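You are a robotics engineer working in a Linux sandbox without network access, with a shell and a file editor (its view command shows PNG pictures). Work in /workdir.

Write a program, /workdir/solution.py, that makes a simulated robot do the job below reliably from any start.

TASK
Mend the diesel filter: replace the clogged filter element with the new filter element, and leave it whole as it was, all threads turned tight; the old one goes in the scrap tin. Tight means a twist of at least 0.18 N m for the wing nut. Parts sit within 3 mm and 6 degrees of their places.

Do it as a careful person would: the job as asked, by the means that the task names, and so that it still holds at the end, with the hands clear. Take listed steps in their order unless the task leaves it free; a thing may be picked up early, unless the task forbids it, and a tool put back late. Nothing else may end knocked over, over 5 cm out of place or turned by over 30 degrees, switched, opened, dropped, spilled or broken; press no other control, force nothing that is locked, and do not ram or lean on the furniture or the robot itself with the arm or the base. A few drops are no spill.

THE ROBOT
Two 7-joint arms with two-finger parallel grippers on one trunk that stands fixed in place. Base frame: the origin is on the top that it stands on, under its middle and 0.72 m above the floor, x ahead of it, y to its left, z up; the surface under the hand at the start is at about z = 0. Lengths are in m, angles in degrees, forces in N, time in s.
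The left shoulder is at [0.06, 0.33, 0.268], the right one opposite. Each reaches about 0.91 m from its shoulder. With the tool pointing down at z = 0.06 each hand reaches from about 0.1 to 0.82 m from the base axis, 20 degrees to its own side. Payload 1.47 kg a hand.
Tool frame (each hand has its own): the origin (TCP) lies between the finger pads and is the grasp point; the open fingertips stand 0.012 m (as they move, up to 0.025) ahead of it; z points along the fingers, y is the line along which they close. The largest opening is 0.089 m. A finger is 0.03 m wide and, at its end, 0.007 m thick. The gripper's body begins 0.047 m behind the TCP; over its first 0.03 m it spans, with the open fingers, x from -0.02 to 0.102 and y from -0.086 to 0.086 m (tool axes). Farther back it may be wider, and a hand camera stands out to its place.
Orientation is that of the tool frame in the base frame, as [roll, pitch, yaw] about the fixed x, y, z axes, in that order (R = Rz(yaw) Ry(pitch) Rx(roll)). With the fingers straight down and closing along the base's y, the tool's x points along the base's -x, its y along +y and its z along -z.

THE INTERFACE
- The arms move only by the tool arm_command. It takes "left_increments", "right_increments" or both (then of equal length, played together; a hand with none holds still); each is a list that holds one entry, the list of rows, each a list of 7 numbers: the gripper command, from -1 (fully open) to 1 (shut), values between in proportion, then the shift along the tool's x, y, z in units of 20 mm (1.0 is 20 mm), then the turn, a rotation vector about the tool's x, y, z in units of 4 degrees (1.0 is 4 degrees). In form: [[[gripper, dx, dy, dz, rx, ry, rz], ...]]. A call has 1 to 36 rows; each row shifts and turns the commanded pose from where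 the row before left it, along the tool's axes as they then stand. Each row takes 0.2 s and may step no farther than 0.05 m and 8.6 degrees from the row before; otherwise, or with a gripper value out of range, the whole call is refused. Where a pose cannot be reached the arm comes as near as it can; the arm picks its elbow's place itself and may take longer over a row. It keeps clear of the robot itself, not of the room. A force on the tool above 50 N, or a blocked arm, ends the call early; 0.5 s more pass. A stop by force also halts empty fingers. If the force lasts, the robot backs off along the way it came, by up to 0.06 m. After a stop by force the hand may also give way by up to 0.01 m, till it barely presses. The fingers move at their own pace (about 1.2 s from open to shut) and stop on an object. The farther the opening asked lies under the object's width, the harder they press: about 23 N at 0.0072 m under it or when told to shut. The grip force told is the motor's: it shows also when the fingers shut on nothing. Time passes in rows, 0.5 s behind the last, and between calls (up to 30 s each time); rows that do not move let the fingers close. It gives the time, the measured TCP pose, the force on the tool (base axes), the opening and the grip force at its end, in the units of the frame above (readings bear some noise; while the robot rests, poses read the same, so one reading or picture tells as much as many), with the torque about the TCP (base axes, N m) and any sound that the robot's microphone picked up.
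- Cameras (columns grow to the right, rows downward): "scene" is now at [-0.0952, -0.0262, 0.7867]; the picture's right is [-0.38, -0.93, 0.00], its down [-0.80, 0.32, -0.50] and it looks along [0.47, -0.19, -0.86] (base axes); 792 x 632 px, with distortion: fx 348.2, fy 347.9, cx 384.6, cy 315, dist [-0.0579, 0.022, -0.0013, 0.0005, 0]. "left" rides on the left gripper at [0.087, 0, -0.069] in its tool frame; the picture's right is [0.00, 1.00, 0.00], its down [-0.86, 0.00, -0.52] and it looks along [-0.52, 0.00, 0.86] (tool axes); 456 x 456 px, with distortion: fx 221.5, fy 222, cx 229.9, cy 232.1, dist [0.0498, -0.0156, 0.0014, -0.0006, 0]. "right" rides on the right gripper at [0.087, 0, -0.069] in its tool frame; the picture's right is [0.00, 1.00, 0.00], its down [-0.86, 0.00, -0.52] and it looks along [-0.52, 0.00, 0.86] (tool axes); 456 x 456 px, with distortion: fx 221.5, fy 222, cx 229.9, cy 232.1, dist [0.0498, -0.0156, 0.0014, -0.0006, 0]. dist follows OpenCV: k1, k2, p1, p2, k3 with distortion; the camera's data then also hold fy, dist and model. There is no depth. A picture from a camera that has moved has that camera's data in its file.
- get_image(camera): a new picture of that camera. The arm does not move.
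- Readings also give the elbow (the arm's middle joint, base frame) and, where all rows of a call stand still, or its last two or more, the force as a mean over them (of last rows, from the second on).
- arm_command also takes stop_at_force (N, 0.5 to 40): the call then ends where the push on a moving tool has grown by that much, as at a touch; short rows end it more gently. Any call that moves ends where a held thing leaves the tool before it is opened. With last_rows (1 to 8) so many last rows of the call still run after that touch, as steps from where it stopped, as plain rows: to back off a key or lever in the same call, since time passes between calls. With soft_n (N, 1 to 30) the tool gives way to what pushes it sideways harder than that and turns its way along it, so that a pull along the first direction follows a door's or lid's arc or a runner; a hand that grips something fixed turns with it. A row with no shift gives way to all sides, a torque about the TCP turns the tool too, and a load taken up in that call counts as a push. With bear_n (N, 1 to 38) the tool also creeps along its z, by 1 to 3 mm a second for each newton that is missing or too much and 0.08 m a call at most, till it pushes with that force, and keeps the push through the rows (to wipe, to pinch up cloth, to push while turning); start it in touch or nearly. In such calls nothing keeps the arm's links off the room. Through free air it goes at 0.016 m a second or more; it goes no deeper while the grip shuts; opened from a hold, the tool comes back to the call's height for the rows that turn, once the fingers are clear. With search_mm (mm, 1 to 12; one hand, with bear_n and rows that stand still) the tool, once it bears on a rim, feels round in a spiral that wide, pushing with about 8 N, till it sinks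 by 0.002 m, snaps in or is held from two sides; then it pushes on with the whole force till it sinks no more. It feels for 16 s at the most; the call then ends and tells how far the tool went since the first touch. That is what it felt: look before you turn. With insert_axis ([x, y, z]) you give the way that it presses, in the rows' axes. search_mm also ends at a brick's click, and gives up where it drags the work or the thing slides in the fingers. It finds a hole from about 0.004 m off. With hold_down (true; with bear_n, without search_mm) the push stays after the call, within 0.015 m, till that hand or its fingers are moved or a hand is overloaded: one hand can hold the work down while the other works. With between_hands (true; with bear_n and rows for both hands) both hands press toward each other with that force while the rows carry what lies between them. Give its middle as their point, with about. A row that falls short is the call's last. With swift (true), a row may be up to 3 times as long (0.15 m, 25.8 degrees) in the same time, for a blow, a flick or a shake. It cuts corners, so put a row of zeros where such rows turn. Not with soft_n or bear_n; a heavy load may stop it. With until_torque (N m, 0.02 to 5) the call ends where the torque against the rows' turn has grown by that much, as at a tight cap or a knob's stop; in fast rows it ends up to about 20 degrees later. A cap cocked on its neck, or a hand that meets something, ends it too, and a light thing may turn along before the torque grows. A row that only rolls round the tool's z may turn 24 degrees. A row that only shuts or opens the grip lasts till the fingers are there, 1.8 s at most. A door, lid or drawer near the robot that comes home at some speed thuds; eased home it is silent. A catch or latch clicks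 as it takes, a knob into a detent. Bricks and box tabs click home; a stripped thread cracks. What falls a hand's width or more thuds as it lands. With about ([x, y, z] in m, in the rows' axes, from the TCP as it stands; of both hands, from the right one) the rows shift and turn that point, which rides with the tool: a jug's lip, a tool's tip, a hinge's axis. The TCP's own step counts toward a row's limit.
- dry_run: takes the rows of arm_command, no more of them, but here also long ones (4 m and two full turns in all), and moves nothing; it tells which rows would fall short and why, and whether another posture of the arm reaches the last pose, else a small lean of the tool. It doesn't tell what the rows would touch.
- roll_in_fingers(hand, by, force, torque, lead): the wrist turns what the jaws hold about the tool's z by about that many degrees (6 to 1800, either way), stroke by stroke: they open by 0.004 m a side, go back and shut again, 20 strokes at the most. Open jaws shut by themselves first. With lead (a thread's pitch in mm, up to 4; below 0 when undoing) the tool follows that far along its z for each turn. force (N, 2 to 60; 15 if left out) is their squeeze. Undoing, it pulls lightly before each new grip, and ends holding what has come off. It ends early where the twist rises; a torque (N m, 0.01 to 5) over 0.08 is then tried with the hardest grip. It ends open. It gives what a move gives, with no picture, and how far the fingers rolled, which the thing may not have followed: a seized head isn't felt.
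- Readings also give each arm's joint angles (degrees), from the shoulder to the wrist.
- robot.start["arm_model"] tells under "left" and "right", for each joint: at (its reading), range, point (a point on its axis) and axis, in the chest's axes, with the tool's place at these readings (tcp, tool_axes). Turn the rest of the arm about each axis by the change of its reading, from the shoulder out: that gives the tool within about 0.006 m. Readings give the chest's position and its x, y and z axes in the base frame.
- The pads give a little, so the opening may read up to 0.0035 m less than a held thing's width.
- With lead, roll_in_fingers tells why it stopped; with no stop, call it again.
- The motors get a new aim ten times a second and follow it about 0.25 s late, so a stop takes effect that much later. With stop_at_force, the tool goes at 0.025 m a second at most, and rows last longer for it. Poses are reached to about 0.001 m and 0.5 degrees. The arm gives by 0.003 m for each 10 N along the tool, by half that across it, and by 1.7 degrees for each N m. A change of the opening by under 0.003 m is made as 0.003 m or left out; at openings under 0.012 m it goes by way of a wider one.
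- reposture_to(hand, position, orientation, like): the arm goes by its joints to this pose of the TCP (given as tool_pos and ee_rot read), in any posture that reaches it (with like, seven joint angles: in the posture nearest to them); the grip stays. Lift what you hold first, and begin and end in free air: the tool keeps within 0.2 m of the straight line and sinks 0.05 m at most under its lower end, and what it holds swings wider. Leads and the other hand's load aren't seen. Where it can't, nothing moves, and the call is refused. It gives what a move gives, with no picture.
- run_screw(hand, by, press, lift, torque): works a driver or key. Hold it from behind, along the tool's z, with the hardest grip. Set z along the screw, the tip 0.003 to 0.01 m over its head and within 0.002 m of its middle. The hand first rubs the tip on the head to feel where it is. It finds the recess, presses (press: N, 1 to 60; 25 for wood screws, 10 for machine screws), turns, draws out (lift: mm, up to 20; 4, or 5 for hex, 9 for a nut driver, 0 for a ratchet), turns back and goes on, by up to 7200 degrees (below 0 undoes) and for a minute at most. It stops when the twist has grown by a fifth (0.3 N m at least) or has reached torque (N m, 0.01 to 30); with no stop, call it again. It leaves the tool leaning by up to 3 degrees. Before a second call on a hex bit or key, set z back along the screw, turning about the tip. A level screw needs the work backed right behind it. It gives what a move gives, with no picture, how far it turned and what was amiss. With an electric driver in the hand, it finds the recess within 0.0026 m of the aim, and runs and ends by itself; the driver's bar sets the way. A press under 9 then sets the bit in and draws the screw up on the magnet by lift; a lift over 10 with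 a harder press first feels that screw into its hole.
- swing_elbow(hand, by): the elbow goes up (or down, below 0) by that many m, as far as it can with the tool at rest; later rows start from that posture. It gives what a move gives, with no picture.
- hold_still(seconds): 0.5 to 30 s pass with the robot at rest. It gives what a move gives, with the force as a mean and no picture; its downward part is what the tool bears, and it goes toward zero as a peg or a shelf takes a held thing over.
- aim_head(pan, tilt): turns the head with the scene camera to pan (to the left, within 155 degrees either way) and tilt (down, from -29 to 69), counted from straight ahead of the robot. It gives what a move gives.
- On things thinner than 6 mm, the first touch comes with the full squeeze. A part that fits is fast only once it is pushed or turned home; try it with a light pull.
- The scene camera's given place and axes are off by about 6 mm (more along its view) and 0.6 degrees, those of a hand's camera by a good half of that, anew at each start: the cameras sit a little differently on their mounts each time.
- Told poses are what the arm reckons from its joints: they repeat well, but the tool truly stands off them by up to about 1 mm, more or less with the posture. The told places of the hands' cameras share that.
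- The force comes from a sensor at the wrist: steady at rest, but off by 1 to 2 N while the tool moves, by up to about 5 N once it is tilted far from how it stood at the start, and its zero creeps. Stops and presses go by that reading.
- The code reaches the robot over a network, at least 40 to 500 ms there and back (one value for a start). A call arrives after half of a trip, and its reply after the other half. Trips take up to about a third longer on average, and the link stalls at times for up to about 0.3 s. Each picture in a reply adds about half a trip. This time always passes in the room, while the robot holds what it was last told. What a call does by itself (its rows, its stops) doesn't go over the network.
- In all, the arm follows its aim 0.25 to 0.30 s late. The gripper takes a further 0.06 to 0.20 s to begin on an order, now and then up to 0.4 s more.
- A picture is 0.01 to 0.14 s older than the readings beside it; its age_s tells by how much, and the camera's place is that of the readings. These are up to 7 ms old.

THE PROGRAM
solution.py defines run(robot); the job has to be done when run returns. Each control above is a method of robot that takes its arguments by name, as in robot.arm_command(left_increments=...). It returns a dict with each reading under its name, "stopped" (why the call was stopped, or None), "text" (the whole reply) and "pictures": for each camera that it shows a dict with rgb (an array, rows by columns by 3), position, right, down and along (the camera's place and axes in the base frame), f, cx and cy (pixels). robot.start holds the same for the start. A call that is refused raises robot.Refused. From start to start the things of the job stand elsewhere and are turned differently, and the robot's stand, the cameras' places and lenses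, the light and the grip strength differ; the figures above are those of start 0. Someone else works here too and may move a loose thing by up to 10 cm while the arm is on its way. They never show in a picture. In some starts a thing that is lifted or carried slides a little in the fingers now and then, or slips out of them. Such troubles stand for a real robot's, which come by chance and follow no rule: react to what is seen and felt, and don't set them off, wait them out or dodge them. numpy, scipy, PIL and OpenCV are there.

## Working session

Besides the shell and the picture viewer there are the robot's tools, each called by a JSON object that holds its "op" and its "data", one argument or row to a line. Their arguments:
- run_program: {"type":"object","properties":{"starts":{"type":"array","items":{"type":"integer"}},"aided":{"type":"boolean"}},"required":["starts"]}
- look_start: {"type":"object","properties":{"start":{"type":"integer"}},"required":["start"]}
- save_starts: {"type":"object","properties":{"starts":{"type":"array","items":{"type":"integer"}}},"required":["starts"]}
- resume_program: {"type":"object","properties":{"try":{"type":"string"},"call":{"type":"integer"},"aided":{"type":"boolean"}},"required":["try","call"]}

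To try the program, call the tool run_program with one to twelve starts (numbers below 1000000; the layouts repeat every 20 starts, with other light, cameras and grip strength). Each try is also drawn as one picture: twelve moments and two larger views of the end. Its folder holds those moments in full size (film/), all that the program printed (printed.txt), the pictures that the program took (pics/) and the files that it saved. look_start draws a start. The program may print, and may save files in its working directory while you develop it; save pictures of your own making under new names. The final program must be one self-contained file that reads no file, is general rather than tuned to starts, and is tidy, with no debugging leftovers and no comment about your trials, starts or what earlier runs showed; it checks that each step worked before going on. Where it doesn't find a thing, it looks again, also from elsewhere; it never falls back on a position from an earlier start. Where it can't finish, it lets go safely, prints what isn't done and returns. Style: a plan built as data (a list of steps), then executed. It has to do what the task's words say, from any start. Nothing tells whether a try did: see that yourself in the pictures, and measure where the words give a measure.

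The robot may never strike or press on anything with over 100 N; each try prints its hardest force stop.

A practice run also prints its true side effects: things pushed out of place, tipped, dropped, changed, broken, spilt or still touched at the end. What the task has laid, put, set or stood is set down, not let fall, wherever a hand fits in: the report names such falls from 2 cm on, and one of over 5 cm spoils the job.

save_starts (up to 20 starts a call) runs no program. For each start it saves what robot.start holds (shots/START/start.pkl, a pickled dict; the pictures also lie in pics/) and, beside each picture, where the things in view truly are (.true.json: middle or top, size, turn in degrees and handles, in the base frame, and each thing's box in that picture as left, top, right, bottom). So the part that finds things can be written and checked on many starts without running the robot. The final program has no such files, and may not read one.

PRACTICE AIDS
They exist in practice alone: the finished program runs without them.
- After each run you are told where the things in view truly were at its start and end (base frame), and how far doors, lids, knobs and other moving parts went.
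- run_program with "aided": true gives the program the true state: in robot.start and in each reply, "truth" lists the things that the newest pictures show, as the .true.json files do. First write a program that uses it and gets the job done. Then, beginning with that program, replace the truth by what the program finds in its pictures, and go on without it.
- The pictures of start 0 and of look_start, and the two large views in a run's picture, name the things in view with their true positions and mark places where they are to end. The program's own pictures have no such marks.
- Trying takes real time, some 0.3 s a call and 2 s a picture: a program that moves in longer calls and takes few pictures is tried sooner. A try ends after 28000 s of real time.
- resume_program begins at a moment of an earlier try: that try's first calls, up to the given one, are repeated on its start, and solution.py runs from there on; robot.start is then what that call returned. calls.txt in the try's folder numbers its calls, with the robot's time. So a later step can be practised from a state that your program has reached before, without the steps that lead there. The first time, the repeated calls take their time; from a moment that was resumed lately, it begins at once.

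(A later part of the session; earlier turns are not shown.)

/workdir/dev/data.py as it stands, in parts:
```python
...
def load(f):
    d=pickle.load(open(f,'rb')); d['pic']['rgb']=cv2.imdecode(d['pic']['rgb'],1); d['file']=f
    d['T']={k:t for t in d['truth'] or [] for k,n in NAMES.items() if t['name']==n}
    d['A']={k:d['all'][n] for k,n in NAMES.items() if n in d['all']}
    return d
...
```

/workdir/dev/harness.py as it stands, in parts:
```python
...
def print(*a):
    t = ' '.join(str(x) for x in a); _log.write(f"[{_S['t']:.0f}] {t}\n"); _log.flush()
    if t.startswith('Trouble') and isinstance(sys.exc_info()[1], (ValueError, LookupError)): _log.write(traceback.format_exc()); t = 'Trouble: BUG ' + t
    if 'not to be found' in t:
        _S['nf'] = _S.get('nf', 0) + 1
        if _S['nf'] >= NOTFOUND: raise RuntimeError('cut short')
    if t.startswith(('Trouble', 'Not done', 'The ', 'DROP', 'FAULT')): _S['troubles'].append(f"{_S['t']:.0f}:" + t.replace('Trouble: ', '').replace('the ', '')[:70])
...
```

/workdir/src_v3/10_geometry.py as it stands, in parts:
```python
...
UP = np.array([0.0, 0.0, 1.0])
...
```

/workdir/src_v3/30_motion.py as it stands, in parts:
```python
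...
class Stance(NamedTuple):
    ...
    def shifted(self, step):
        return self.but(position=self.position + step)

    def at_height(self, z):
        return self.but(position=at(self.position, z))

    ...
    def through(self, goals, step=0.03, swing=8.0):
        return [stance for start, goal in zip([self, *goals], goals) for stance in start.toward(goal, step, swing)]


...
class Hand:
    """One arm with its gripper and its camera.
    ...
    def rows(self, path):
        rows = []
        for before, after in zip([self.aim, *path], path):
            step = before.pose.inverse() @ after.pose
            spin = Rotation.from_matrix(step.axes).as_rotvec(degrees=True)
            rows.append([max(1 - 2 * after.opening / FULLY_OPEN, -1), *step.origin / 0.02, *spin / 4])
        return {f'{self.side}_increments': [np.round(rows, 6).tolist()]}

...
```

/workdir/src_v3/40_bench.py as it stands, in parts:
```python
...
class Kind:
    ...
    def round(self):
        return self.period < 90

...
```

View /tmp/v.png

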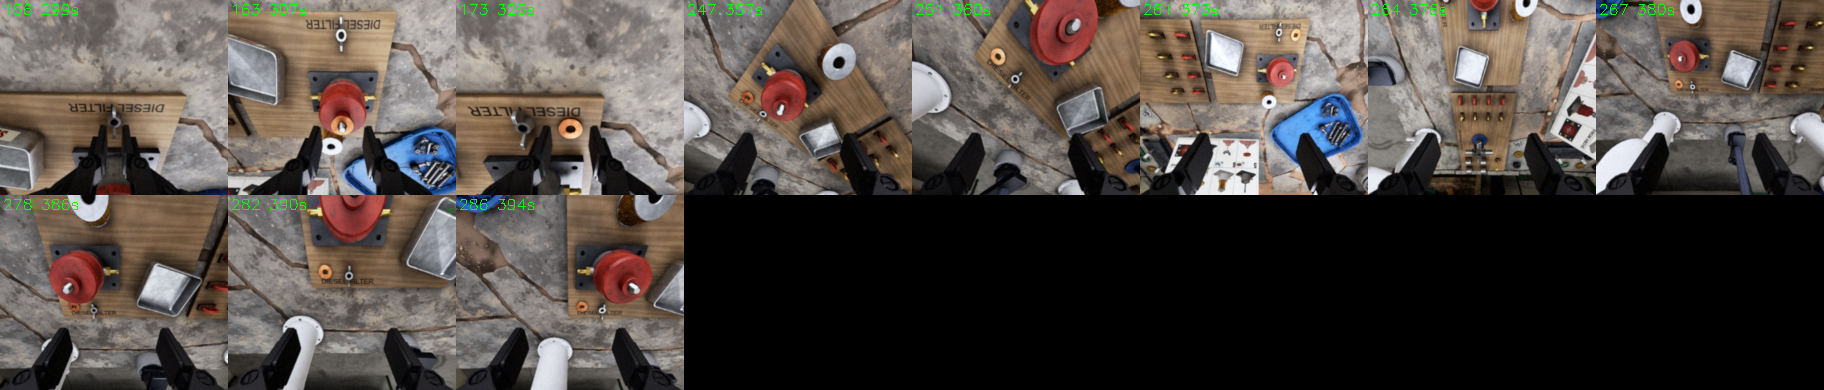

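```bash
cd /workdir && cat src/30_motion.py && sed -n 256,360p src/50_job.py
```

```text
# ---------------------------------------------------------------- motion

FULLY_OPEN = 0.0887
SHOULDER = (0.06, -0.33)                            # the right one
PLAY = np.diag([0.0004] * 3 + [0.004] * 3) ** 2     # the variance with which an arm rests off its aim


class Trouble(Exception):
    """Something did not go as it should."""


class Shortfall(Trouble):
    """An arm did not get where it was sent."""


class Stance(NamedTuple):
    """A pose of the tool and an opening of its jaws.

    At yaw 0 the tool points down and closes along y, with its camera on the robot's side.
    Lean tips it about the line along which it closes, so that the camera rises.
    """
    position: np.ndarray
    yaw: float
    lean: float = 0.0
    opening: float = FULLY_OPEN
    roll: float = 0.0

    @property
    def pose(self):
        return Pose(self.position, turn('ZXY', [self.yaw, self.roll, 180 + self.lean]))

    def but(self, **changes):
        return self._replace(**changes)

    def posed(self, pose):
        """The stance with that pose, and with its yaw wound like this one's."""
        yaw, roll, pitch = Rotation.from_matrix(pose.axes).as_euler('ZXY', degrees=True)
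        return Stance(pose.origin, self.yaw + wrapped(yaw - self.yaw), wrapped(pitch - 180), self.opening, roll)

    def gap(self, pose):
        """How far the stance is from the pose; a degree counts as a millimetre."""
        step = pose.inverse() @ self.pose
        return length(step.origin) + np.degrees(Rotation.from_matrix(step.axes).magnitude()) * MM

    def shifted(self, step):
        return self.but(position=self.position + step)

    def at_height(self, z):
        return self.but(position=at(self.position, z))

    def toward(self, goal, step=0.03, swing=8.0):
        """The stances on the straight way to the goal, at most step (m) and swing (degrees) apart."""
        first, last = (np.array([*s.position, s.yaw, s.lean, s.roll]) for s in (self, goal))
        count = int(np.ceil(max(length((last - first)[:3]) / step, length((last - first)[3:]) / swing, 1) - 1e-6))
        rows = np.linspace(first, last, count + 1)[1:]
        return [Stance(row[:3].round(4), row[3], row[4], goal.opening, row[5]) for row in rows]

    def through(self, goals, step=0.03, swing=8.0):
        return [stance for start, goal in zip([self, *goals], goals) for stance in start.toward(goal, step, swing)]


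@lru_cache(maxsize=None)
def hand_hull(millimetres):
    """Points on the fingers, the gripper, its camera and the wrist, in the tool's frame, at that opening."""
    gap, tip, parts = millimetres * MM / 2, fingertip(millimetres * MM), []
    for back in np.arange(0, tip + 0.047, 0.006):
        outer = min(gap + np.interp(back, *FINGER.T), 0.086)
        parts.append(lattice(np.linspace(-0.015, 0.015, 5), [-outer, -gap, gap, outer], [tip - back]))
    parts.append(lattice([-0.023, 0, 0.023], np.linspace(-0.088, 0.088, 13), [-0.045, -0.061, -0.077]))
    parts.append(lattice(np.linspace(0.04, 0.105, 5), np.linspace(-0.06, 0.06, 9), [-0.045, -0.077]))
    parts.append(lattice([-0.044, 0.05, 0.105], np.linspace(-0.06, 0.06, 7), [-0.078, -0.105, -0.135, -0.16]))
    parts.append(lattice([-0.05, 0, 0.05], [-0.05, 0, 0.05], np.linspace(-0.32, -0.185, 6)))
    return np.vstack(parts)


def outline(stance):
    """The hand's hull in that stance, in the base frame."""
    return stance.pose.outward(hand_hull(round(stance.opening / MM)))


class Hand:
    """One arm with its gripper and its camera.

    The arm adds each step to its aim, which it doesn't tell; so the aim is kept count of here.
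    """

    def __init__(self, robot, side):
        self.robot, self.side, self.reading, self.mount = robot, side, robot.start, Mount()
        self.reset(Stance(np.zeros(3), 0).posed(self.pose))

    def read(self, name):
        return np.array(self.reading[f'{self.side}_{name}'], float)

    @property
    def pose(self):
        return Pose(self.read('tool_pos'), turn('xyz', self.read('ee_rot')))

    @property
    def opening(self):
        return float(self.read('width'))

    def miss(self, stance):
        return stance.gap(self.pose)

    def reset(self, aim):
        """Begins the count anew from a guess at the aim."""
        self.aim, self.anchor, self.doubt = aim, aim.position, 3 * PLAY

    def reckon(self):
        """Trues the aim by the reading, as a Kalman filter does; for use in free air."""
        pose, aim, lever = self.pose, self.aim.pose, np.eye(6)
        lever[:3, 3:] = np.cross(np.eye(3), aim.origin - self.anchor).T
        doubt = lever @ self.doubt @ lever.T + 0.05 * PLAY
        gain = doubt @ np.linalg.inv(doubt + PLAY)
        error = np.r_[pose.origin - aim.origin, Rotation.from_matrix(pose.axes @ aim.axes.T).as_rotvec()]
        self.aim, self.anchor, self.doubt = self.aim.posed(aim.nudged(gain @ error)), aim.origin, doubt - gain @ doubt

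    def rows(self, path):
        rows = []
        for before, after in zip([self.aim, *path], path):
            step = before.pose.inverse() @ after.pose
            spin = Rotation.from_matrix(step.axes).as_rotvec(degrees=True)
            rows.append([max(1 - 2 * after.opening / FULLY_OPEN, -1), *step.origin / 0.02, *spin / 4])
        return {f'{self.side}_increments': [np.round(rows, 6).tolist()]}

    def follow(self, path, **guard):
        """Goes through the stances; False if the guard (stop_at_force on an upright way, until_torque) ended that."""
        for first in range(0, len(path), 36):
            start, leg = self.aim, path[first:first + 36]
            self.reading = self.robot.arm_command(**self.rows(leg), **guard)
            self.aim, stopped, text = leg[-1], self.reading['stopped'], self.reading['text']
            if "on the row's line" in text:
                self.aim = min(leg, key=self.miss).at_height(self.pose.origin[2])
                self.doubt = self.doubt + PLAY * [0.3, 0.3, 3, 0, 0, 0]
                return False
            if stopped or 'out of reach' in text or self.miss(self.aim) > 8 * MM:
                self.reset(min([start, *leg], key=self.miss).posed(self.pose).but(opening=leg[-1].opening))
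                if 'grew' in text:
                    return False
                if 'left the tool' in text:
                    raise Trouble('the part has slipped out of the hand')
                raise Shortfall(f'the {self.side} arm did not get there: {stopped or "out of reach"}')
        return True

    def move(self, goal, step=0.03, swing=8.0, **guard):
        return self.follow(self.aim.toward(goal, step, swing), **guard)

    def set_jaws(self, opening):
        self.move(self.aim.but(opening=opening))

    def feel_down(self, z, step, force):
        """Sinks toward the height z till the force tells of a touch; gives how far above z that was."""
        self.move(self.aim.at_height(z), step, stop_at_force=force)
        return self.aim.position[2] - z

    def rest(self, seconds=0.5):
        self.reading = self.robot.hold_still(seconds=seconds)

    def reaches(self, goals):
        """Whether the arm can go through these stances from where it is."""
        try:
            return 'fall short' not in self.robot.dry_run(**self.rows(self.aim.through(goals, 0.2, 45)))['text']
        except self.robot.Refused:
            return False

    @property
    def cramp(self):
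        """How far the upper arm has rolled; the arm lets it drift, till its joints come to their ends."""
        return abs(self.read('joint angles')[2])

    def reposture(self, goal):
        """Goes to the stance by the joints, into the usual posture with the elbow up."""
        bearing = heading(goal.position[:2] - SHOULDER)
        joints = [bearing, 20, 0, 100, 0, 70, float(np.clip(bearing - 180 - goal.yaw, -165, 165))]
        orientation = Rotation.from_matrix(goal.pose.axes).as_euler('xyz', degrees=True)
        self.reading = self.robot.reposture_to(hand=self.side, position=goal.position.tolist(),
                                               orientation=orientation.tolist(), like=joints)
        self.reset(goal.but(opening=self.aim.opening).posed(self.pose))

    def look(self):
        picture = self.robot.get_image(camera=self.side)['pictures'][self.side]
        return View(picture, self.mount, self.pose, self.opening)
        """The places to try for a thing: where it was last, what a survey suggests, and what a wider one does."""
        if name in self.lost:
            yield [self.lost.pop(name)]
        self.views = self.views or self.survey(STATIONS)
        comparable = self.stock and self.views is not self.stock[0] and len(self.views) == len(self.stock[0])
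        yield from self.places(name, self.views, self.stock if comparable else None)
        yield from self.places(name, self.survey(FAR_STATIONS), None)

    def locate(self, name):
        """Seeks the thing all over the bench, unless its place is known."""
        if name in self.bench.things:
            return
        tried = []
        for place in self.search(name):
            if self.inspect(name, *place):
                return
            tried.append(place)
        if not any(self.inspect(name, *place, lenient=True) for place in tried):
            raise Trouble(f'the {KINDS[name].title} is not to be found')

    # -------- taking and putting

    def holds(self):
        """Whether the jaws are still on what they closed on; they get time to close again if they have given."""
        if abs(self.hand.opening - self.width) > 2 * MM or self.hand.read('finger_force') < 12:
            self.hand.rest(1.5)
        return abs(self.hand.opening - self.width) < 2.8 * MM

    def check_load(self):
        if self.load and not self.holds():
            raise Trouble(f'the {KINDS[self.held].title} has slipped out of the hand')

    def has_failed(self, grip):
        return any(grip.gap(failure.pose) < 0.025 for failure in self.failures)

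    def plain_grip(self, name):
        """The best way to take the part upright from above, if there is one."""
        thing = self.bench.things[name]
        if thing.pose.tilt < UPRIGHT or self.bench.on_stud(thing):
            return self.reachable(sorted(best_first(self.bench.plain_grips(name, thing)), key=self.has_failed))

    def grasp(self, name, grip):
        """Closes the jaws on the part, after a look from just above it and another from between the fingers."""
        hand, bench = self.hand, self.bench
        planned, on_stud = bench.things[name], bench.threaded(name)
        top = max(planned.points[:, 2].max(), on_stud * bench.stud_top[2])
        self.failures.append(grip)
        view = self.look_from(grip.shifted((top + 0.012 - outline(grip)[:, 2].min()) * UP))
        if on_stud:
            self.confirm('body', view)
        self.confirm(name, view)
        seen = bench.things[name]
        motion = seen.pose @ planned.pose.inverse()
        position = bench.stud_top if on_stud else motion.outward(grip.position)
        grip = grip.but(position=at(position, grip.position[2]), yaw=grip.yaw + motion.yaw)
        hand.move(grip.at_height(hand.aim.position[2]))
        short = hand.feel_down(grip.position[2], 0.004, 5)
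        if short > 0.2 * MM:
            hand.move(hand.aim.shifted(MM * UP))
        there = short < 3 * MM and (on_stud or self.sighted(name, hand.look(), STILL))
        if not there or apart(bench.things[name], seen) > 5 * MM:
            self.forget(name)
            raise Trouble(f'the fingers did not get round the {KINDS[name].title}')
        bench.things[name], self.tare, self.views = seen, hand.read('force')[2], None
        hand.set_jaws(0)
        self.width = hand.opening
        if not 0.66 * self.width < between_jaws(seen, grip.pose)[0] < 2 * self.width + 1.5 * MM:
            self.forget(name)
            raise Trouble(f'the jaws did not close on the {KINDS[name].title}')

    def lift(self, name):
        """Lifts the part that the jaws have closed on, till it is clear of the stud or of the ground."""
        hand, on_stud = self.hand, self.bench.threaded(name)
        if on_stud and name == 'nut':
            self.unscrew()
        thing = self.bench.things.pop(name)
        load = thing.carried(hand.aim.pose.inverse())
        self.held, self.load = name, load.nudged([0, -between_jaws(load, Pose())[1], 0, 0, 0, 0])
        start, rise = hand.aim, 0.015 + on_stud * (self.bench.stud_top - thing.pose.origin)[2]
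        if not hand.move(start.shifted(rise * UP), 0.005, stop_at_force=8):
            hand.feel_down(start.position[2], 0.005, 5)
            self.held = self.load = None
            raise Trouble(f'the {KINDS[name].title} is stuck')
        self.check_load()
        self.failures.clear()

    def let_go(self, thing):
        """Opens the jaws a little and draws them up off the load, which then stands as that thing."""
        hand = self.hand
        self.check_load()
        self.bench.things[self.held], self.held, self.load = thing, None, None
        hand.set_jaws(min(self.width + 0.012, FULLY_OPEN))
        hand.move(hand.aim.shifted((thing.points[:, 2].max() + 0.012 - outline(hand.aim)[:, 2].min()) * UP), 0.015)

    def set_down(self, goal, leeway=0.014):
        """Sets the load down by touch; it may have slid down in the fingers by the leeway."""
        self.travel(goal.shifted((leeway + 0.012) * UP))
        for _ in range(2):
            above = self.hand.feel_down(goal.position[2] - 0.012, 0.0025, 2.5) - 0.012
            if above < 4 * MM:
                break
        if above > leeway:
            raise Trouble(f'something is in the way of the {KINDS[self.held].title}')
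        self.let_go(self.load.carried(goal.pose))
```

```bash
cd /workdir && cat src/10_geometry.py src/20_vision.py src/30_motion.py > solution.py && cat >> solution.py <<'E'

def run(robot):
    hand = Hand(robot, 'right')
    print(robot.start['text'])
    a = hand.aim
    print(a, hand.cramp)
    for label, goals in (('stay', [a.shifted(0.001*UP)]), ('up5', [a.shifted(0.05*UP)]), ('up', [a.at_height(0.22)]), ('up35', [a.at_height(0.35)]),
                         ('updown', [a.at_height(0.22), a.at_height(0.02)]), ('down', [a.at_height(0.02)])):
        print(label, robot.dry_run(**hand.rows(a.through(goals, 0.2, 45)))['text'][:600])
E
echo
```

```text
(no output)
```

{"op": "resume_program", "data": {
  "try": "037_start824",
  "call": 172
}}

```text
start 824: the program ran to its end; ended at 327 s after 6 calls; force stops 0; side effects: none; picture: runs/038_start824/film.png
truly, at the start (base frame, m): new filter element middle [0.558, 0.027, 0.025], turned 84.0 degrees; filter cover middle [0.35, 0.191, 0.106], turned -90.0 degrees; copper washer middle [0.35, 0.191, 0.143], turned -90.0 degrees; wing nut middle [0.35, 0.191, 0.157], turned -90.0 degrees; scrap tin middle [0.305, 0.016, 0.033], turned -107.0 degrees; rubber seal middle [0.429, -0.109, 0.033], turned -90.0 degrees; rubber seal middle [0.371, -0.109, 0.033], turned -90.0 degrees; dust ring middle [0.429, -0.189, 0.033], turned -90.0 degrees; rubber seal middle [0.313, -0.109, 0.033], turned -90.0 degrees; dust ring middle [0.371, -0.189, 0.033], turned -90.0 degrees; dust ring middle [0.313, -0.189, 0.033], turned -90.0 degrees; rubber seal middle [0.255, -0.109, 0.033], turned -90.0 degrees; filter board middle [0.35, 0.116, 0.008], turned -90.0 degrees; pebble middle [0.654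, -0.116, 0.004], turned -71.0 degrees; dust ring middle [0.255, -0.189, 0.033], turned -90.0 degrees; lorry joint cross middle [0.33, -0.336, 0.094], turned -90.0 degrees
truly, at the end (base frame, m): new filter element middle [0.45, 0.165, 0.05], turned 89.0 degrees; filter cover middle [0.35, 0.191, 0.106], turned -90.0 degrees; copper washer middle [0.254, 0.243, 0.018], turned -90.0 degrees; wing nut middle [0.247, 0.188, 0.027], turned -180.0 degrees; scrap tin middle [0.305, 0.016, 0.033], turned -107.0 degrees; filter body middle [0.35, 0.191, 0.084], turned -90.0 degrees; filter board middle [0.35, 0.116, 0.008], turned -90.0 degrees; thick short bolt middle [0.502, 0.419, 0.011], turned 67.0 degrees; small nut middle [0.526, 0.437, 0.007], turned -30.0 degrees; small nut middle [0.542, 0.426, 0.007], turned -50.0 degrees; thin short bolt middle [0.528, 0.455, 0.009], turned 105.0 degrees; rubber seal middle [0.255, -0.109, 0.033], turned -90.0 degrees; big nut middle [0.519, 0.471, 0.009], turned -70.0 degrees; rubber seal middle [0.313, -0.109, 0.033], turned -90.0 degrees; flat washer middle [0.553, 0.443, 0.005], turned -90.0 degrees; rubber seal middle [0.371, -0.109, 0.033], turned -90.0 degrees
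truly, parts that move: ball stud turns from 0 (shut) to 22 (open) degrees: -0 at the start, -0 to -0 on the way, -0 at the end
time_s: 325.0
left_tool_pos: [0.3009, 0.659, 0.45]
left_ee_rot: [-180.0, 0.0, -180.0]
left_force: [0.0, -0.1, -1.0]
left_torque: [0.01, -0.01, 0.0]
left_width: 0.0887
left_finger_force: 0.1
left_joint angles: [-77.2, -9.6, 20.1, 89.7, 3.4, 99.3, 123.1]
left_elbow: [0.0771, 0.326, 0.5651]
right_tool_pos: [0.2536, 0.2428, 0.0557]
right_ee_rot: [-180.0, -0.1, -179.9]
right_force: [0.1, -0.2, -0.1]
right_torque: [0.04, 0.02, 0.01]
right_width: 0.042
right_finger_force: 0.1
right_joint angles: [43.3, 43.5, 35.2, 92.4, -29.4, 53.7, -91.2]
right_elbow: [0.2091, -0.148, 0.4509]
right joints allow a turn about the tool's z of: [310.0, -100.0]
chest position: [0.0001, 0.0001, 0.2679]
chest axes: [[1.0, 0.0, 0.0], [0.0, 1.0, 0.0], [0.0, 0.0, 1.0]]
head pan, tilt: [5.3, 56.8]
Stance(position=array([0.2536, 0.2428, 0.0557]), yaw=np.float64(0.09999999999999432), lean=np.float64(0.10000000000002274), opening=0.0887, roll=np.float64(-1.2722218725854067e-14)) 35.2
stay every row is in reach
up5 every row is in reach
up right hand would fall short: row 1 (row 1: the arm would meet the other arm; short by 0.023 m and 0.0 degrees; no clear posture reaches the last pose from here; it does with the tool turned by [0.0, 15.0, 0.0] degrees about the base axes)
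up35 right hand would fall short: row 1, 2 (row 1: the arm would meet the other arm; short by 0.006 m and 0.0 degrees; another posture of the arm reaches the last pose)
updown right hand would fall short: row 1 (row 1: the arm would meet the other arm; short by 0.023 m and 0.0 degrees; another posture of the arm reaches the last pose)
down every row is in reach
```

```bash
cd /workdir && cp final_v3.py solution.py && cat $(ls -d runs/038*)/printed.txt
```

```text
time_s: 325.0
left_tool_pos: [0.3009, 0.659, 0.45]
left_ee_rot: [-180.0, 0.0, -180.0]
left_force: [0.0, -0.1, -1.0]
left_torque: [0.01, -0.01, 0.0]
left_width: 0.0887
left_finger_force: 0.1
left_joint angles: [-77.2, -9.6, 20.1, 89.7, 3.4, 99.3, 123.1]
left_elbow: [0.0771, 0.326, 0.5651]
right_tool_pos: [0.2536, 0.2428, 0.0557]
right_ee_rot: [-180.0, -0.1, -179.9]
right_force: [0.1, -0.2, -0.1]
right_torque: [0.04, 0.02, 0.01]
right_width: 0.042
right_finger_force: 0.1
right_joint angles: [43.3, 43.5, 35.2, 92.4, -29.4, 53.7, -91.2]
right_elbow: [0.2091, -0.148, 0.4509]
right joints allow a turn about the tool's z of: [310.0, -100.0]
chest position: [0.0001, 0.0001, 0.2679]
chest axes: [[1.0, 0.0, 0.0], [0.0, 1.0, 0.0], [0.0, 0.0, 1.0]]
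head pan, tilt: [5.3, 56.8]
Stance(position=array([0.2536, 0.2428, 0.0557]), yaw=np.float64(0.09999999999999432), lean=np.float64(0.10000000000002274), opening=0.0887, roll=np.float64(-1.2722218725854067e-14)) 35.2
stay every row is in reach
up5 every row is in reach
up right hand would fall short: row 1 (row 1: the arm would meet the other arm; short by 0.023 m and 0.0 degrees; no clear posture reaches the last pose from here; it does with the tool turned by [0.0, 15.0, 0.0] degrees about the base axes)
up35 right hand would fall short: row 1, 2 (row 1: the arm would meet the other arm; short by 0.006 m and 0.0 degrees; another posture of the arm reaches the last pose)
updown right hand would fall short: row 1 (row 1: the arm would meet the other arm; short by 0.023 m and 0.0 degrees; another posture of the arm reaches the last pose)
down every row is in reach
```

```bash
cd /workdir && cat src/40_bench.py; python3 - <<'E'
import glob,json,re
for n in range(20):
    for f in glob.glob(f'shots/{n}/pics/*scene*.true.json')[:1]:
        d=json.load(open(f)); d=d if isinstance(d,list) else d.get('things',d)
        print(n,[ (t.get('name'),t.get('middle')) for t in d if t.get('name') in('filter body','scrap tin','new filter element')])
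E
```

```text
# ---------------------------------------------------------------- the things and the room between them

def ways_up(step, most):
    """Attitudes of a round thing, about so many degrees apart, up to the given tilt."""
    found = []
    for tilt in np.arange(0, most + 1, step):
        span = 180 if tilt == most else 360
        yaws = np.linspace(0, span, max(1, round(span * np.sin(np.radians(tilt)) / step)), endpoint=False)
        found += [turn('ZY', [yaw, tilt]) for yaw in yaws]
    return found


STANDING = [turn('z', yaw) for yaw in range(0, 180, 5)]
NUT_TILTS = [(x, 0) for x in range(-150, 181, 30)] + [(0, y) for y in (-55, -28, 28, 55)]
NUT_ATTITUDES = [turn('ZXY', [yaw, *tilt]) for yaw in range(0, 180, 20) for tilt in NUT_TILTS]


@dataclass(frozen=True)
class Kind:
    """How a thing looks and how it is handled; heights count from its foot."""
    title: str
    shape: Shape
    materials: tuple
    attitudes: list            # the ways in which it may lie
    seat: float = 0.0          # how far over the foot of the filter body it sits
    hold: float = 0.0          # the height of the grasp point when it is taken upright
    mouth: float = 0.0         # the height at which its hole begins to fit the stud closely
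    rights: float = 20.0       # the tilt from which it rocks upright by itself
    period: float = 30.0       # the turn about its axis from one way to grip it to the next
    either_end: bool = False   # whether it is the same upside down
    bars: tuple = (0.425, 0.31)    # the share of its edges that has to show: at first, and if it shows nowhere else

    @property
    def round(self):
        return self.period < 90

    def rocks_up(self, thing):
        return min(thing.pose.tilt, 180 - thing.pose.tilt if self.either_end else 180) <= self.rights


def element(title, materials):
    return Kind(title, ELEMENT, materials, ways_up(18, 90), 0.020, 0.075, either_end=True)


KINDS = {
    'nut': Kind('wing nut', NUT, ('steel',), NUT_ATTITUDES, 0.130, 0.038, rights=30, period=180, bars=(0.3, 0.25)),
    'washer': Kind('copper washer', WASHER, ('copper',), ways_up(22.5, 90), 0.125, 0.0257, rights=60, either_end=True),
    'cover': Kind('filter cover', COVER, ('paint',), ways_up(22.5, 180), 0.0555, 0.084, 0.050, rights=25),
    'plate': Kind('pressure plate', PLATE, ('brass',), ways_up(22.5, 180), 0.090, 0.029, rights=70),
    'old': element('clogged filter element', ('soot',)),
    'new': element('new filter element', ('paper', 'steel')),
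    'tin': Kind('scrap tin', TIN, ('steel',), [turn('z', yaw) for yaw in range(0, 180, 12)], period=180),
    'body': Kind('filter body', BODY, ('steel',), STANDING, period=180),
}

TIN_RIMS = np.array([(53.4, 0, 35), (0, 48.4, 35), (-53.4, 0, 35), (0, -48.4, 35)]) * MM    # the middle of each side

UPRIGHT = 8                 # a thing tilted less than this stands
ON_ITS_SIDE = 97            # the tilt at which a thing that was upside down is laid on the way to standing
YAW_RANGE = (-265, 30)      # what the right wrist turns through
EASY_REACH = 0.63           # how far from the shoulder the hand still has some play
GRAZE = 3 * MM              # heights are known so much better than places
AMPLE = 12 * MM             # more room than this is no better


def windings(first, period):
    """The yaws within the wrist's range that lie a multiple of the period from the first."""
    low, high = YAW_RANGE
    return np.arange(low + (first - low) % period, high + 1e-6, period)


def between_jaws(thing, pose):
    """The opening at which the fingers of a tool at that pose meet the thing, and how far off centre that is."""
    x, y, z = pose.inward(thing.points).T
    y = y[(np.abs(x) < 0.015) & (np.abs(y) < FULLY_OPEN / 2) & (z < 0.0242)]
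    return (float(np.ptp(y)), (y.min() + y.max()) / 2) if len(y) else (0.0, 0.0)


def bites(thing, pose):
    """Where jaws with the axes of that pose would hold the thing between two facing spots, well within their pads.

    Gives the drawbacks, the grasp points, and the openings with which to come down to them.
    """
    x, y, z = pose.inward(thing.points).T
    across, tips = lattice(np.linspace(-0.56, 0.56, 5) * thing.shape.reach,
                           np.linspace(z.min(), z.max(), 16) + 3 * MM).T
    inset = np.minimum(0.015 - np.abs(x - across[:, None]), tips[:, None] - z)
    faces, depths, lows, highs = [], [], [], []
    for side in (1, -1):
        face = np.where(inset > -MM, side * y, -1).max(1)
        contact = (inset > 2.5 * MM) & (side * y > face[:, None] - 0.6 * MM)
        faces.append(side * face)
        depths.append(np.max(inset - 4 * np.abs(face[:, None] - side * y), 1))
        lows.append([np.where(contact, along, 1).min(1) for along in (x, z)])
        highs.append([np.where(contact, along, -1).max(1) for along in (x, z)])
    low, high, width, middle = np.max(lows, 0).T, np.min(highs, 0).T, faces[0] - faces[1], np.mean(faces, 0)
    skew = length(np.maximum(low - high, 0))
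    spot = np.clip(np.c_[across, tips - 0.014], np.minimum(low, high), np.maximum(low, high))
    positions = pose.outward(np.c_[across, middle, tips - [fingertip(w) for w in width]])
    lowest = pose.outward(np.c_[across, middle, tips])[:, 2] - 0.015 * abs(pose.axes[2, 0])
    passed = np.where(thing.points[:, 2] > lowest[:, None] - MM, np.abs(y - middle[:, None]), 0).max(1)
    openings = np.minimum(np.ceil(2 * passed / 0.004) * 0.004 + 0.01, FULLY_OPEN)
    sound = (skew < 0.3 * width) & (width > 3 * MM) & (passed < 0.0415) & (np.min(depths, 0) > 2 * MM)
    sound &= (tips - z.min() < 0.062) & (tips - spot[:, 1] < 0.03) & (lowest > thing.points[:, 2].min())
    shallow = np.maximum(6 * MM - np.min(depths, 0), 0)
    costs = (0.2 * length(spot - np.c_[across, tips - 0.016]) + 0.06 * length(spot) + skew + 4 * shallow) / MM
    return costs[sound], positions[sound], openings[sound]


def approaches(thing, leans):
    """Stances at the thing's middle, from all sides and with these leans, each with what its jaws could bite."""
    axes = thing.pose.axes
    for yaw, lean in product(windings(heading(axes[:, 2 if abs(axes[2, 2]) < 0.99 else 0]), 15), leans):
        stance = Stance(thing.middle, yaw, lean)
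        costs, positions, openings = bites(thing, stance.pose)
        yield stance, costs + (lean / 25) ** 2, positions, openings


def footprint(load, lean):
    """The point under the middle of a load, from the grasp point at yaw 0 and that lean, and its radius round it."""
    points = Stance(np.zeros(3), 0, lean).pose.outward(load.points)
    foot = at((points.min(0) + points.max(0)) / 2, points[:, 2].min())
    return foot, length((points - foot)[:, :2]).max()


class Bench:
    """What is known of the things on the bench, and where that leaves room for the hand."""

    def __init__(self):
        self.board, self.things = None, {}

    def others(self, *names):
        return [thing for name, thing in self.things.items() if name not in names]

    def seat(self, name):
        """The part as it sits in the whole filter."""
        return Thing(KINDS[name].shape, self.things['body'].pose @ Pose(KINDS[name].seat * UP))

    @property
    def stud_top(self):
        return self.things['body'].pose.outward(BODY.height * UP)

    def on_stud(self, thing):
        return length((thing.pose.origin - self.stud_top)[:2]) < 6 * MM and thing.pose.tilt < 2 * UPRIGHT

    def threaded(self, name):
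        """Whether the part is known to be on the stud."""
        return name in self.things and self.on_stud(self.things[name])

    def note(self, name, thing):
        """Notes where a thing is; what is on the stud goes along with the filter body."""
        if name == 'body':
            motion = thing.pose @ self.things[name].pose.inverse()
            self.things.update({part: old.carried(motion) for part, old in self.things.items() if self.on_stud(old)})
        self.things[name] = thing

    def stands(self, name):
        """Whether the thing stands upright on the board or beside it."""
        thing = self.things[name]
        inside = 'tin' in self.things and self.in_tin(thing)
        return thing.pose.tilt < UPRIGHT and thing.pose.origin[2] < BOARD.height + 2 * MM and not inside

    def levelled(self, name, thing):
        """A nearly upright thing, made quite so and set on the floor that it is near."""
        floors = np.array([0, BOARD.height, BOARD.height + 0.012, self.seat(name).pose.origin[2]])
        z = thing.middle[2] - thing.shape.middle[2]
        floor = floors[np.argmin(np.abs(floors - z))]
        return upright(thing.shape, thing.middle, floor if abs(floor - z) < 2.5 * MM else z, thing.pose.yaw)

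    def in_tin(self, thing):
        return bool(np.all(np.abs(self.things['tin'].pose.inward(thing.middle)) < [0.04, 0.035, 0.05]))

    @staticmethod
    def room(clouds, things, ample=AMPLE):
        """For each cloud of points, its least distance from the things."""
        points = clouds.reshape(-1, 3)
        gaps = np.full(len(points), ample)
        for thing in things:
            near = np.flatnonzero(length(points - thing.middle) < thing.shape.reach + ample)
            gaps[near] = np.minimum(gaps[near], thing.distance(points[near]))
        return gaps.reshape(clouds.shape[:-1]).min(-1)

    def oddness(self, thing, others):
        """1 if the thing would be sunk into something, and a little if it would hover over the board."""
        solids, core = [self.board, *others], thing.pose.outward(thing.shape.skin - 1.5 * MM * thing.shape.normals)
        sunk = np.mean(np.minimum(self.room(core[:, None], solids), core[:, 2] + MM) < 0) > 0.12
        hovers = self.board.distance(at(thing.middle, 0.007)) < 0 and self.room(thing.points, solids) > 4 * MM
        return max(float(sunk), 0.2 * hovers)

    def grounded(self, thing):
        """The thing let down on the board or the bench, if it seems to hover just over it."""
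        gap = min(self.room(thing.points, [self.board]), thing.points[:, 2].min())
        return thing.carried(Pose(-gap * UP)) if 0 < gap < GRAZE else thing

    def drawback(self, stance, positions, things):
        """What speaks against the stance at each of the positions, in mm of room; infinite where the hand doesn't fit.

        Nothing is known of what stands round the board, so the hand had better be high where it is far out.
        """
        clouds = outline(stance.but(position=GRAZE * UP)) + positions[:, None]
        room, lowest = self.room(clouds, things), clouds[:, clouds[0, :, 2] < clouds[0, :, 2].min() + 0.02]
        ground = np.minimum(self.room(lowest, [self.board]), lowest[..., 2].min(-1))
        beyond = self.board.distance(clouds[:, ::7] * [1, 1, 0] + 0.007 * UP)
        exposed = np.mean((beyond > 0) * np.maximum(0.06 + beyond - clouds[:, ::7, 2], 0), -1)
        return np.where((room > 1.5 * MM) & (ground > GRAZE), (0.3 * exposed - room) / MM, np.inf)

    def plain_grips(self, name, thing):
        """The ways to take the part from above where it stands as that thing, each with its drawback."""
        kind = KINDS[name]
        position = thing.pose.outward(kind.hold * UP)
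        yaws = windings(thing.pose.yaw if not kind.round else 0, kind.period)
        width = between_jaws(thing, Stance(position, yaws[0]).pose)[0]
        if self.on_stud(thing):
            return [(0, Stance(position, yaws[yaws < 10].max(), 0, width + 0.016))]
        grips = [(penalty + 0.005 * abs(yaw), Stance(position, yaw, 0, width + slack))
                 for yaw in yaws for slack, penalty in ((0.016, 0), (0.008, 5))]
        return [(penalty + self.drawback(grip, position[None], self.others(name))[0], grip) for penalty, grip in grips]

    def roomy(self, name, options):
        """Those of the options (a drawback, a grip on the part, and more) that have room, about the best first."""
        options, others = sorted(options, key=lambda option: option[0]), self.others(name)
        for first in range(0, len(options), 150):
            yield from best_first([(cost + self.drawback(grip, grip.position[None], others)[0], grip, *more)
                                   for cost, grip, *more in options[first:first + 150]])

    def pinches(self, name):
        """The ways to take a part from straight above however it lies, the best first."""
        return self.roomy(name, [(cost, stance.but(position=position, opening=opening))
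                                 for stance, *found in approaches(self.things[name], [0])
                                 for cost, position, opening in zip(*found)])

    def turnings(self, name, thing):
        """The ways to bring a part that lies so nearer to standing, the best first: a grip, and a lean to let go at."""
        kind, options = KINDS[name], []
        leans = np.arange(-50, 76, 5)
        ups = np.array([Stance(UP, 0, lean).pose.axes[2] for lean in leans]).T
        for stance, costs, positions, openings in approaches(thing, range(-40, 61, 10)):
            load = thing.carried(stance.pose.inverse())
            cosines = load.pose.axes[:, 2] @ ups
            tilts = np.degrees(np.arccos(np.clip(np.abs(cosines) if kind.either_end else cosines, -1, 1)))
            outcomes = np.where(tilts <= kind.rights, 0.5 * tilts, 60 + 0.3 * np.abs(tilts - ON_ITS_SIDE))
            clear = np.min(hand_hull(0) @ ups, 0) - np.min(load.points @ ups, 0) + stance.pose.inward(positions) @ ups
            totals = np.where(clear > 0, costs[:, None] + outcomes + (leans / 25) ** 2, np.inf)
            options += [(total.min(), stance.but(position=position, opening=opening), leans[total.argmin()])
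                        for total, position, opening in zip(totals, positions, openings) if np.isfinite(total.min())]
        return self.roomy(name, options)

    def landings(self, load, stance, spots, drawbacks, yaws, things):
        """Stances with that lean and opening that stand the load (in the tool's frame) on one of the spots."""
        foot, sample, found = footprint(load, stance.lean)[0], load.points[::1 + len(load.points) // 150], []
        for yaw in yaws if len(spots) else ():
            positions = spots - turn('z', yaw) @ foot
            turned = stance.but(position=GRAZE * UP, yaw=yaw)
            costs = drawbacks + self.drawback(turned, positions, things) + 0.005 * abs(yaw - stance.yaw)
            costs[self.room(turned.pose.outward(sample) + positions[:, None], things) < 2 * MM] = np.inf
            for _ in range(3):
                best = np.argmin(costs)
                found.append((costs[best], stance.but(position=positions[best], yaw=yaw)))
                costs[length(spots - spots[best]) < 0.06] = np.inf
        return found

    def free_spots(self, radius, things):
        """The spots of the board that may have room for something of that radius, and their drawbacks."""
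        spots = board_spots(self.board, 0.75 * radius + 2 * MM, 0.012)
        free = self.room(spots[:, None] + np.outer(np.arange(0.001, 0.07, 0.006), UP), things, radius + 0.03) - radius
        inset = np.min(BOARD.hull.max(0)[:2] - np.abs(self.board.pose.inward(spots)[:, :2]), -1) - radius
        stretch = np.maximum(length(spots[:, :2] - SHOULDER) - EASY_REACH, 0)
        drawbacks = 20 * length((spots - self.stud_top)[:, :2]) + 0.4 * (stretch - free - np.minimum(inset, 0.015)) / MM
        drawbacks -= np.minimum(np.minimum(free, inset), 0) / MM
        return spots[free > -0.3 * radius], drawbacks[free > -0.3 * radius]

    def handy(self, name, landed):
        """Whether a part that is let go so can be taken again: from above, or, if it lies, so as to stand it up."""
        kind = KINDS[name]
        if kind.rocks_up(landed):
            standing = upright(kind.shape, landed.middle, BOARD.height, landed.pose.yaw)
            return any(cost < -3 for cost, _ in self.plain_grips(name, standing))
        return any(kind.rocks_up(landed.carried(grip.but(lean=lean).pose @ grip.pose.inverse()))
                   for grip, lean in islice(self.turnings(name, landed), 1))

    def on_board(self, name, load, stance):
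        """The ways to stand the part on a free spot of the board, the best first.

        One spot is kept for the cover, and a part that will go on lying is taken well away from where it lies.
        """
        things, booked = self.others(name), []
        if 'tin' in self.things:
            things.append(Thing(ELEMENT, self.things['tin'].pose))
        if name != 'cover' and self.threaded('cover'):
            spots, drawbacks = self.free_spots(COVER.radius, things)
            booked = [Thing(COVER, Pose(spot)) for spot in spots[np.argsort(drawbacks)[:1]]]
        spots, drawbacks = self.free_spots(footprint(load, stance.lean)[1], things + booked)
        if name in self.things and not KINDS[name].rocks_up(load.carried(stance.pose)):
            drawbacks += 20 * (length((spots - self.things[name].middle)[:, :2]) < 0.1)
        goals = best_first(self.landings(load, stance, spots, drawbacks, windings(0, 45), things))
        return chain((goal for goal in goals if self.handy(name, load.carried(goal.pose))), goals)

    def into_tin(self, name, load, stance):
        """The ways to stand the part in the middle of the tin, the best first."""
        tin = self.things['tin'].pose
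        spot = tin.outward(3 * MM * UP) + footprint(load, stance.lean)[1] * np.sin(np.radians(tin.tilt)) * UP
        return best_first(self.landings(load, stance, spot[None], 0, windings(tin.yaw, 45), self.others(name)))

    def tin_grips(self):
        """For a tin that hangs over the board's edge: grips on its wall, and the shift that draws it onto the board."""
        tin, others, halves = self.things['tin'], self.others('tin'), BOARD.hull.max(0) - 0.012
        middle = self.board.pose.inward(tin.middle)
        shift = at(self.board.pose.axes @ (np.clip(middle, -halves, halves) - middle), 0)
        if tin.pose.tilt < 5 or not 5 * MM < length(shift) < 0.042 or self.room(tin.points + shift, others) < 3 * MM:
            return [], shift
        rim = max(tin.pose.outward(TIN_RIMS), key=lambda point: point[2])
        grips = [Stance(rim + 0.01 * UP, yaw, 0, 0.026) for yaw in windings(heading(rim - tin.middle) + 90, 180)]
        costs = [self.drawback(grip, grip.position + [0 * shift, shift], others).max() for grip in grips]
        return best_first(zip(costs, grips)), shift

    def drags(self, name):
        """The ways to draw a low part to a free spot with a corner of the shut fingers, the best first.

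        Each is the stance that touches its top, and the shift.
        """
        thing, others, options = self.things[name], self.others(name), []
        tops = thing.points[thing.points[:, 2] > thing.points[:, 2].max() - MM]
        spots, drawbacks = self.free_spots(thing.shape.radius + 0.015, others)
        ways = np.linspace(0, 1, 5)[:, None] * ((spots - thing.middle) * [1, 1, 0])[:, None]
        handy = [(cost, way) for cost, way in zip(drawbacks, ways) if 0.025 < length(way[-1]) < 0.06
                 and self.room(thing.points + way[1:, None] + 2 * MM * UP, [self.board, *others]).min() > 0]
        for cost, way in sorted(handy, key=lambda option: option[0])[:8] if np.ptp(thing.points[:, 2]) < 0.04 else ():
            spot = 0.7 * tops[np.argmax(tops @ way[-1])] + 0.3 * tops.mean(0)
            for yaw, lean in product(windings(0, 30), (-25, -15, 20, 35)):
                stance = Stance(np.zeros(3), yaw, lean, 0)
                touch = spot - stance.pose.outward(np.array([-0.015 * np.sign(lean), 0, fingertip(0)]))
                total = 0.3 * cost + self.drawback(stance, touch + way, others).max()
                options.append((total, stance.but(position=touch), way[-1]))
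        return best_first(options)


def best_first(options):
    """The options that have a finite drawback, without it, in its order."""
    return [option[1:] if len(option) > 2 else option[1]
            for option in sorted(options, key=lambda option: option[0]) if np.isfinite(option[0])]
0 [('new filter element', None), ('scrap tin', None), ('filter body', None)]
1 [('new filter element', None), ('scrap tin', None), ('filter body', None)]
2 [('new filter element', None), ('scrap tin', None), ('filter body', None)]
3 [('new filter element', None), ('scrap tin', None), ('filter body', None)]
4 [('new filter element', None), ('scrap tin', None), ('filter body', None)]
5 [('new filter element', None), ('scrap tin', None)]
6 [('new filter element', None), ('scrap tin', None), ('filter body', None)]
7 [('new filter element', None), ('scrap tin', None), ('filter body', None)]
8 [('new filter element', None), ('scrap tin', None), ('filter body', None)]
9 [('new filter element', None), ('scrap tin', None), ('filter body', None)]
10 [('new filter element', None), ('scrap tin', None), ('filter body', None)]
11 [('new filter element', None), ('scrap tin', None), ('filter body', None)]
12 [('new filter element', None), ('scrap tin', None), ('filter body', None)]
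13 [('new filter element', None), ('scrap tin', None), ('filter body', None)]
14 [('new filter element', None), ('scrap tin', None), ('filter body', None)]
15 [('new filter element', None), ('scrap tin', None), ('filter body', None)]
16 [('new filter element', None), ('scrap tin', None), ('filter body', None)]
17 [('new filter element', None), ('scrap tin', None), ('filter body', None)]
18 [('new filter element', None), ('scrap tin', None), ('filter body', None)]
19 [('new filter element', None), ('scrap tin', None), ('filter body', None)]
```

```bash
cd /workdir && python3 - <<'E'
import glob,json,pickle
for n in range(20):
    seen={}
    for f in glob.glob(f'shots/{n}/pics/*.true.json'):
        d=json.load(open(f)); d=d if isinstance(d,list) else d.get('things',d)
        for t in d:
            if t.get('name') in('filter cover','scrap tin','new filter element'):
                seen[t['name'][:8]]=[round(v,3) for v in (t.get('centre') or t.get('center') or t.get('position') or t.get('top') or [])]
                k=list(t)
    s=pickle.load(open(f'shots/{n}/start.pkl','rb'))
    print(n,seen,s['left_joint angles'])
print(k)
print(s['arm_model']['left'])
E
```

```text
0 {'new filt': [0.406, -0.204, 0.05], 'filter c': [0.3, -0.009, 0.106], 'scrap ti': [0.24, -0.184, 0.033]} [46.5, -12.5, -8.2, 98.1, -1.8, 94.3, -141.6]
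1 {'new filt': [0.514, -0.031, 0.025], 'filter c': [0.3, 0.141, 0.106], 'scrap ti': [0.143, -0.044, 0.028]} [61.6, -42.3, -33.6, 123.1, -22.1, 93.7, -146.2]
2 {'new filt': [0.514, -0.126, 0.035], 'filter c': [0.35, 0.041, 0.106], 'scrap ti': [0.257, -0.121, 0.033]} [56.3, -19.0, -17.6, 108.7, -5.6, 89.5, -140.3]
3 {'new filt': [0.564, -0.033, 0.026], 'filter c': [0.35, 0.141, 0.106], 'scrap ti': [0.251, -0.037, 0.033]} [56.3, -44.0, -30.4, 122.4, -20.7, 97.1, -149.1]
4 {'new filt': [0.558, 0.027, 0.025], 'filter c': [0.35, 0.191, 0.106], 'scrap ti': [0.305, 0.016, 0.033]} [-62.8, -23.8, 29.8, 104.5, 11.7, 96.3, 146.1]
5 {'new filt': [0.437, -0.025, 0.05], 'filter c': [0.35, 0.091, 0.106], 'scrap ti': [0.19, -0.064, 0.028]} [78.3, -48.2, -47.5, 116.9, -33.7, 98.4, -143.3]
6 {'new filt': [0.561, -0.078, 0.025], 'filter c': [0.35, 0.091, 0.106], 'scrap ti': [0.266, -0.086, 0.033]} [62.3, -31.4, -23.9, 118.7, -12.2, 90.5, -138.5]
7 {'new filt': [0.403, -0.127, 0.05], 'filter c': [0.3, 0.041, 0.106], 'scrap ti': [0.196, -0.126, 0.033]} [60.3, -32.4, -22.5, 117.1, -11.8, 93.1, -139.6]
8 {'new filt': [0.439, -0.023, 0.05], 'filter c': [0.35, 0.091, 0.106], 'scrap ti': [0.29, -0.084, 0.033]} [63.4, -33.5, -23.9, 113.4, -13.0, 97.6, -138.7]
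9 {'new filt': [0.429, -0.078, 0.05], 'filter c': [0.35, 0.041, 0.106], 'scrap ti': [0.274, -0.152, 0.033]} [41.1, -24.4, -7.8, 124.8, -3.3, 79.5, -145.5]
10 {'new filt': [0.519, -0.09, 0.035], 'filter c': [0.35, 0.091, 0.106], 'scrap ti': [0.393, -0.088, 0.033]} [69.0, -30.2, -27.9, 116.1, -13.6, 91.3, -135.9]
11 {'new filt': [0.392, -0.115, 0.05], 'filter c': [0.3, 0.041, 0.106], 'scrap ti': [0.24, -0.134, 0.033]} [49.8, -24.7, -14.3, 114.0, -5.9, 90.0, -143.2]
12 {'new filt': [0.392, -0.116, 0.05], 'filter c': [0.3, 0.091, 0.106], 'scrap ti': [0.24, -0.084, 0.033]} [50.8, -28.2, -15.8, 114.4, -7.4, 93.0, -143.5]
13 {'new filt': [0.453, -0.019, 0.05], 'filter c': [0.35, 0.091, 0.106], 'scrap ti': [0.255, -0.085, 0.033]} [77.6, -43.7, -31.0, 117.4, -21.2, 101.2, -130.1]
14 {'new filt': [0.549, -0.015, 0.025], 'filter c': [0.35, 0.091, 0.106], 'scrap ti': [0.298, -0.092, 0.033]} [55.7, -31.6, -19.6, 117.1, -10.1, 93.0, -141.6]
15 {'new filt': [0.388, -0.13, 0.05], 'filter c': [0.3, 0.091, 0.106], 'scrap ti': [0.146, -0.094, 0.029]} [84.4, -47.6, -42.0, 115.1, -30.5, 102.0, -133.8]
16 {'new filt': [0.499, -0.116, 0.025], 'filter c': [0.3, 0.091, 0.106], 'scrap ti': [0.21, -0.095, 0.033]} [64.7, -42.1, -35.9, 124.1, -23.0, 91.9, -144.3]
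17 {'new filt': [0.544, -0.063, 0.025], 'filter c': [0.35, 0.141, 0.106], 'scrap ti': [0.29, -0.034, 0.033]} [66.9, -38.8, -25.8, 116.2, -16.1, 99.4, -136.4]
18 {'new filt': [0.452, 0.013, 0.05], 'filter c': [0.35, 0.191, 0.106], 'scrap ti': [0.235, 0.022, 0.033]} [-43.6, -25.7, 17.6, 125.4, 7.6, 79.4, 151.0]
19 {'new filt': [0.413, -0.087, 0.05], 'filter c': [0.3, 0.091, 0.106], 'scrap ti': [0.227, -0.076, 0.033]} [76.9, -40.0, -39.9, 113.5, -24.7, 98.5, -139.8]
['name', 'centre', 'size', 'yaw', 'tilt', 'foot_top_z', 'box']
{'at': [76.9, -39.99, -39.93, 113.45, -24.72, 98.49, -139.82], 'range': [[-175.0, 175.0], [-116.0, 118.0], [-175.0, 175.0], [-3.0, 181.0], [-175.0, 175.0], [-95.0, 178.0], [-175.0, 175.0]], 'point': [[0.06, 0.33, 0.0], [0.06, 0.33, 0.0], [0.0173, 0.5134, 0.2245], [0.0572, 0.491, 0.2504], [0.3283, 0.3029, 0.3705], [0.3283, 0.3029, 0.3705], [0.3862, 0.2538, 0.2734]], 'axis': [[0.0, 0.0, -1.0], [0.974, 0.2266, 0.0], [0.1456, -0.6259, -0.7662], [0.6355, 0.6527, -0.4125], [-0.7536, 0.6407, -0.1471], [0.6476, 0.762, 0.0013], [-0.0004, -0.0013, 1.0]], 'slides': [False, False, False, False, False, False, False], 'tcp': [0.3863, 0.254, 0.1236], 'tool_axes': [[-1.0, 0.0031, -0.0004], [0.0031, 1.0, 0.0013], [0.0004, 0.0013, -1.0]]}
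```

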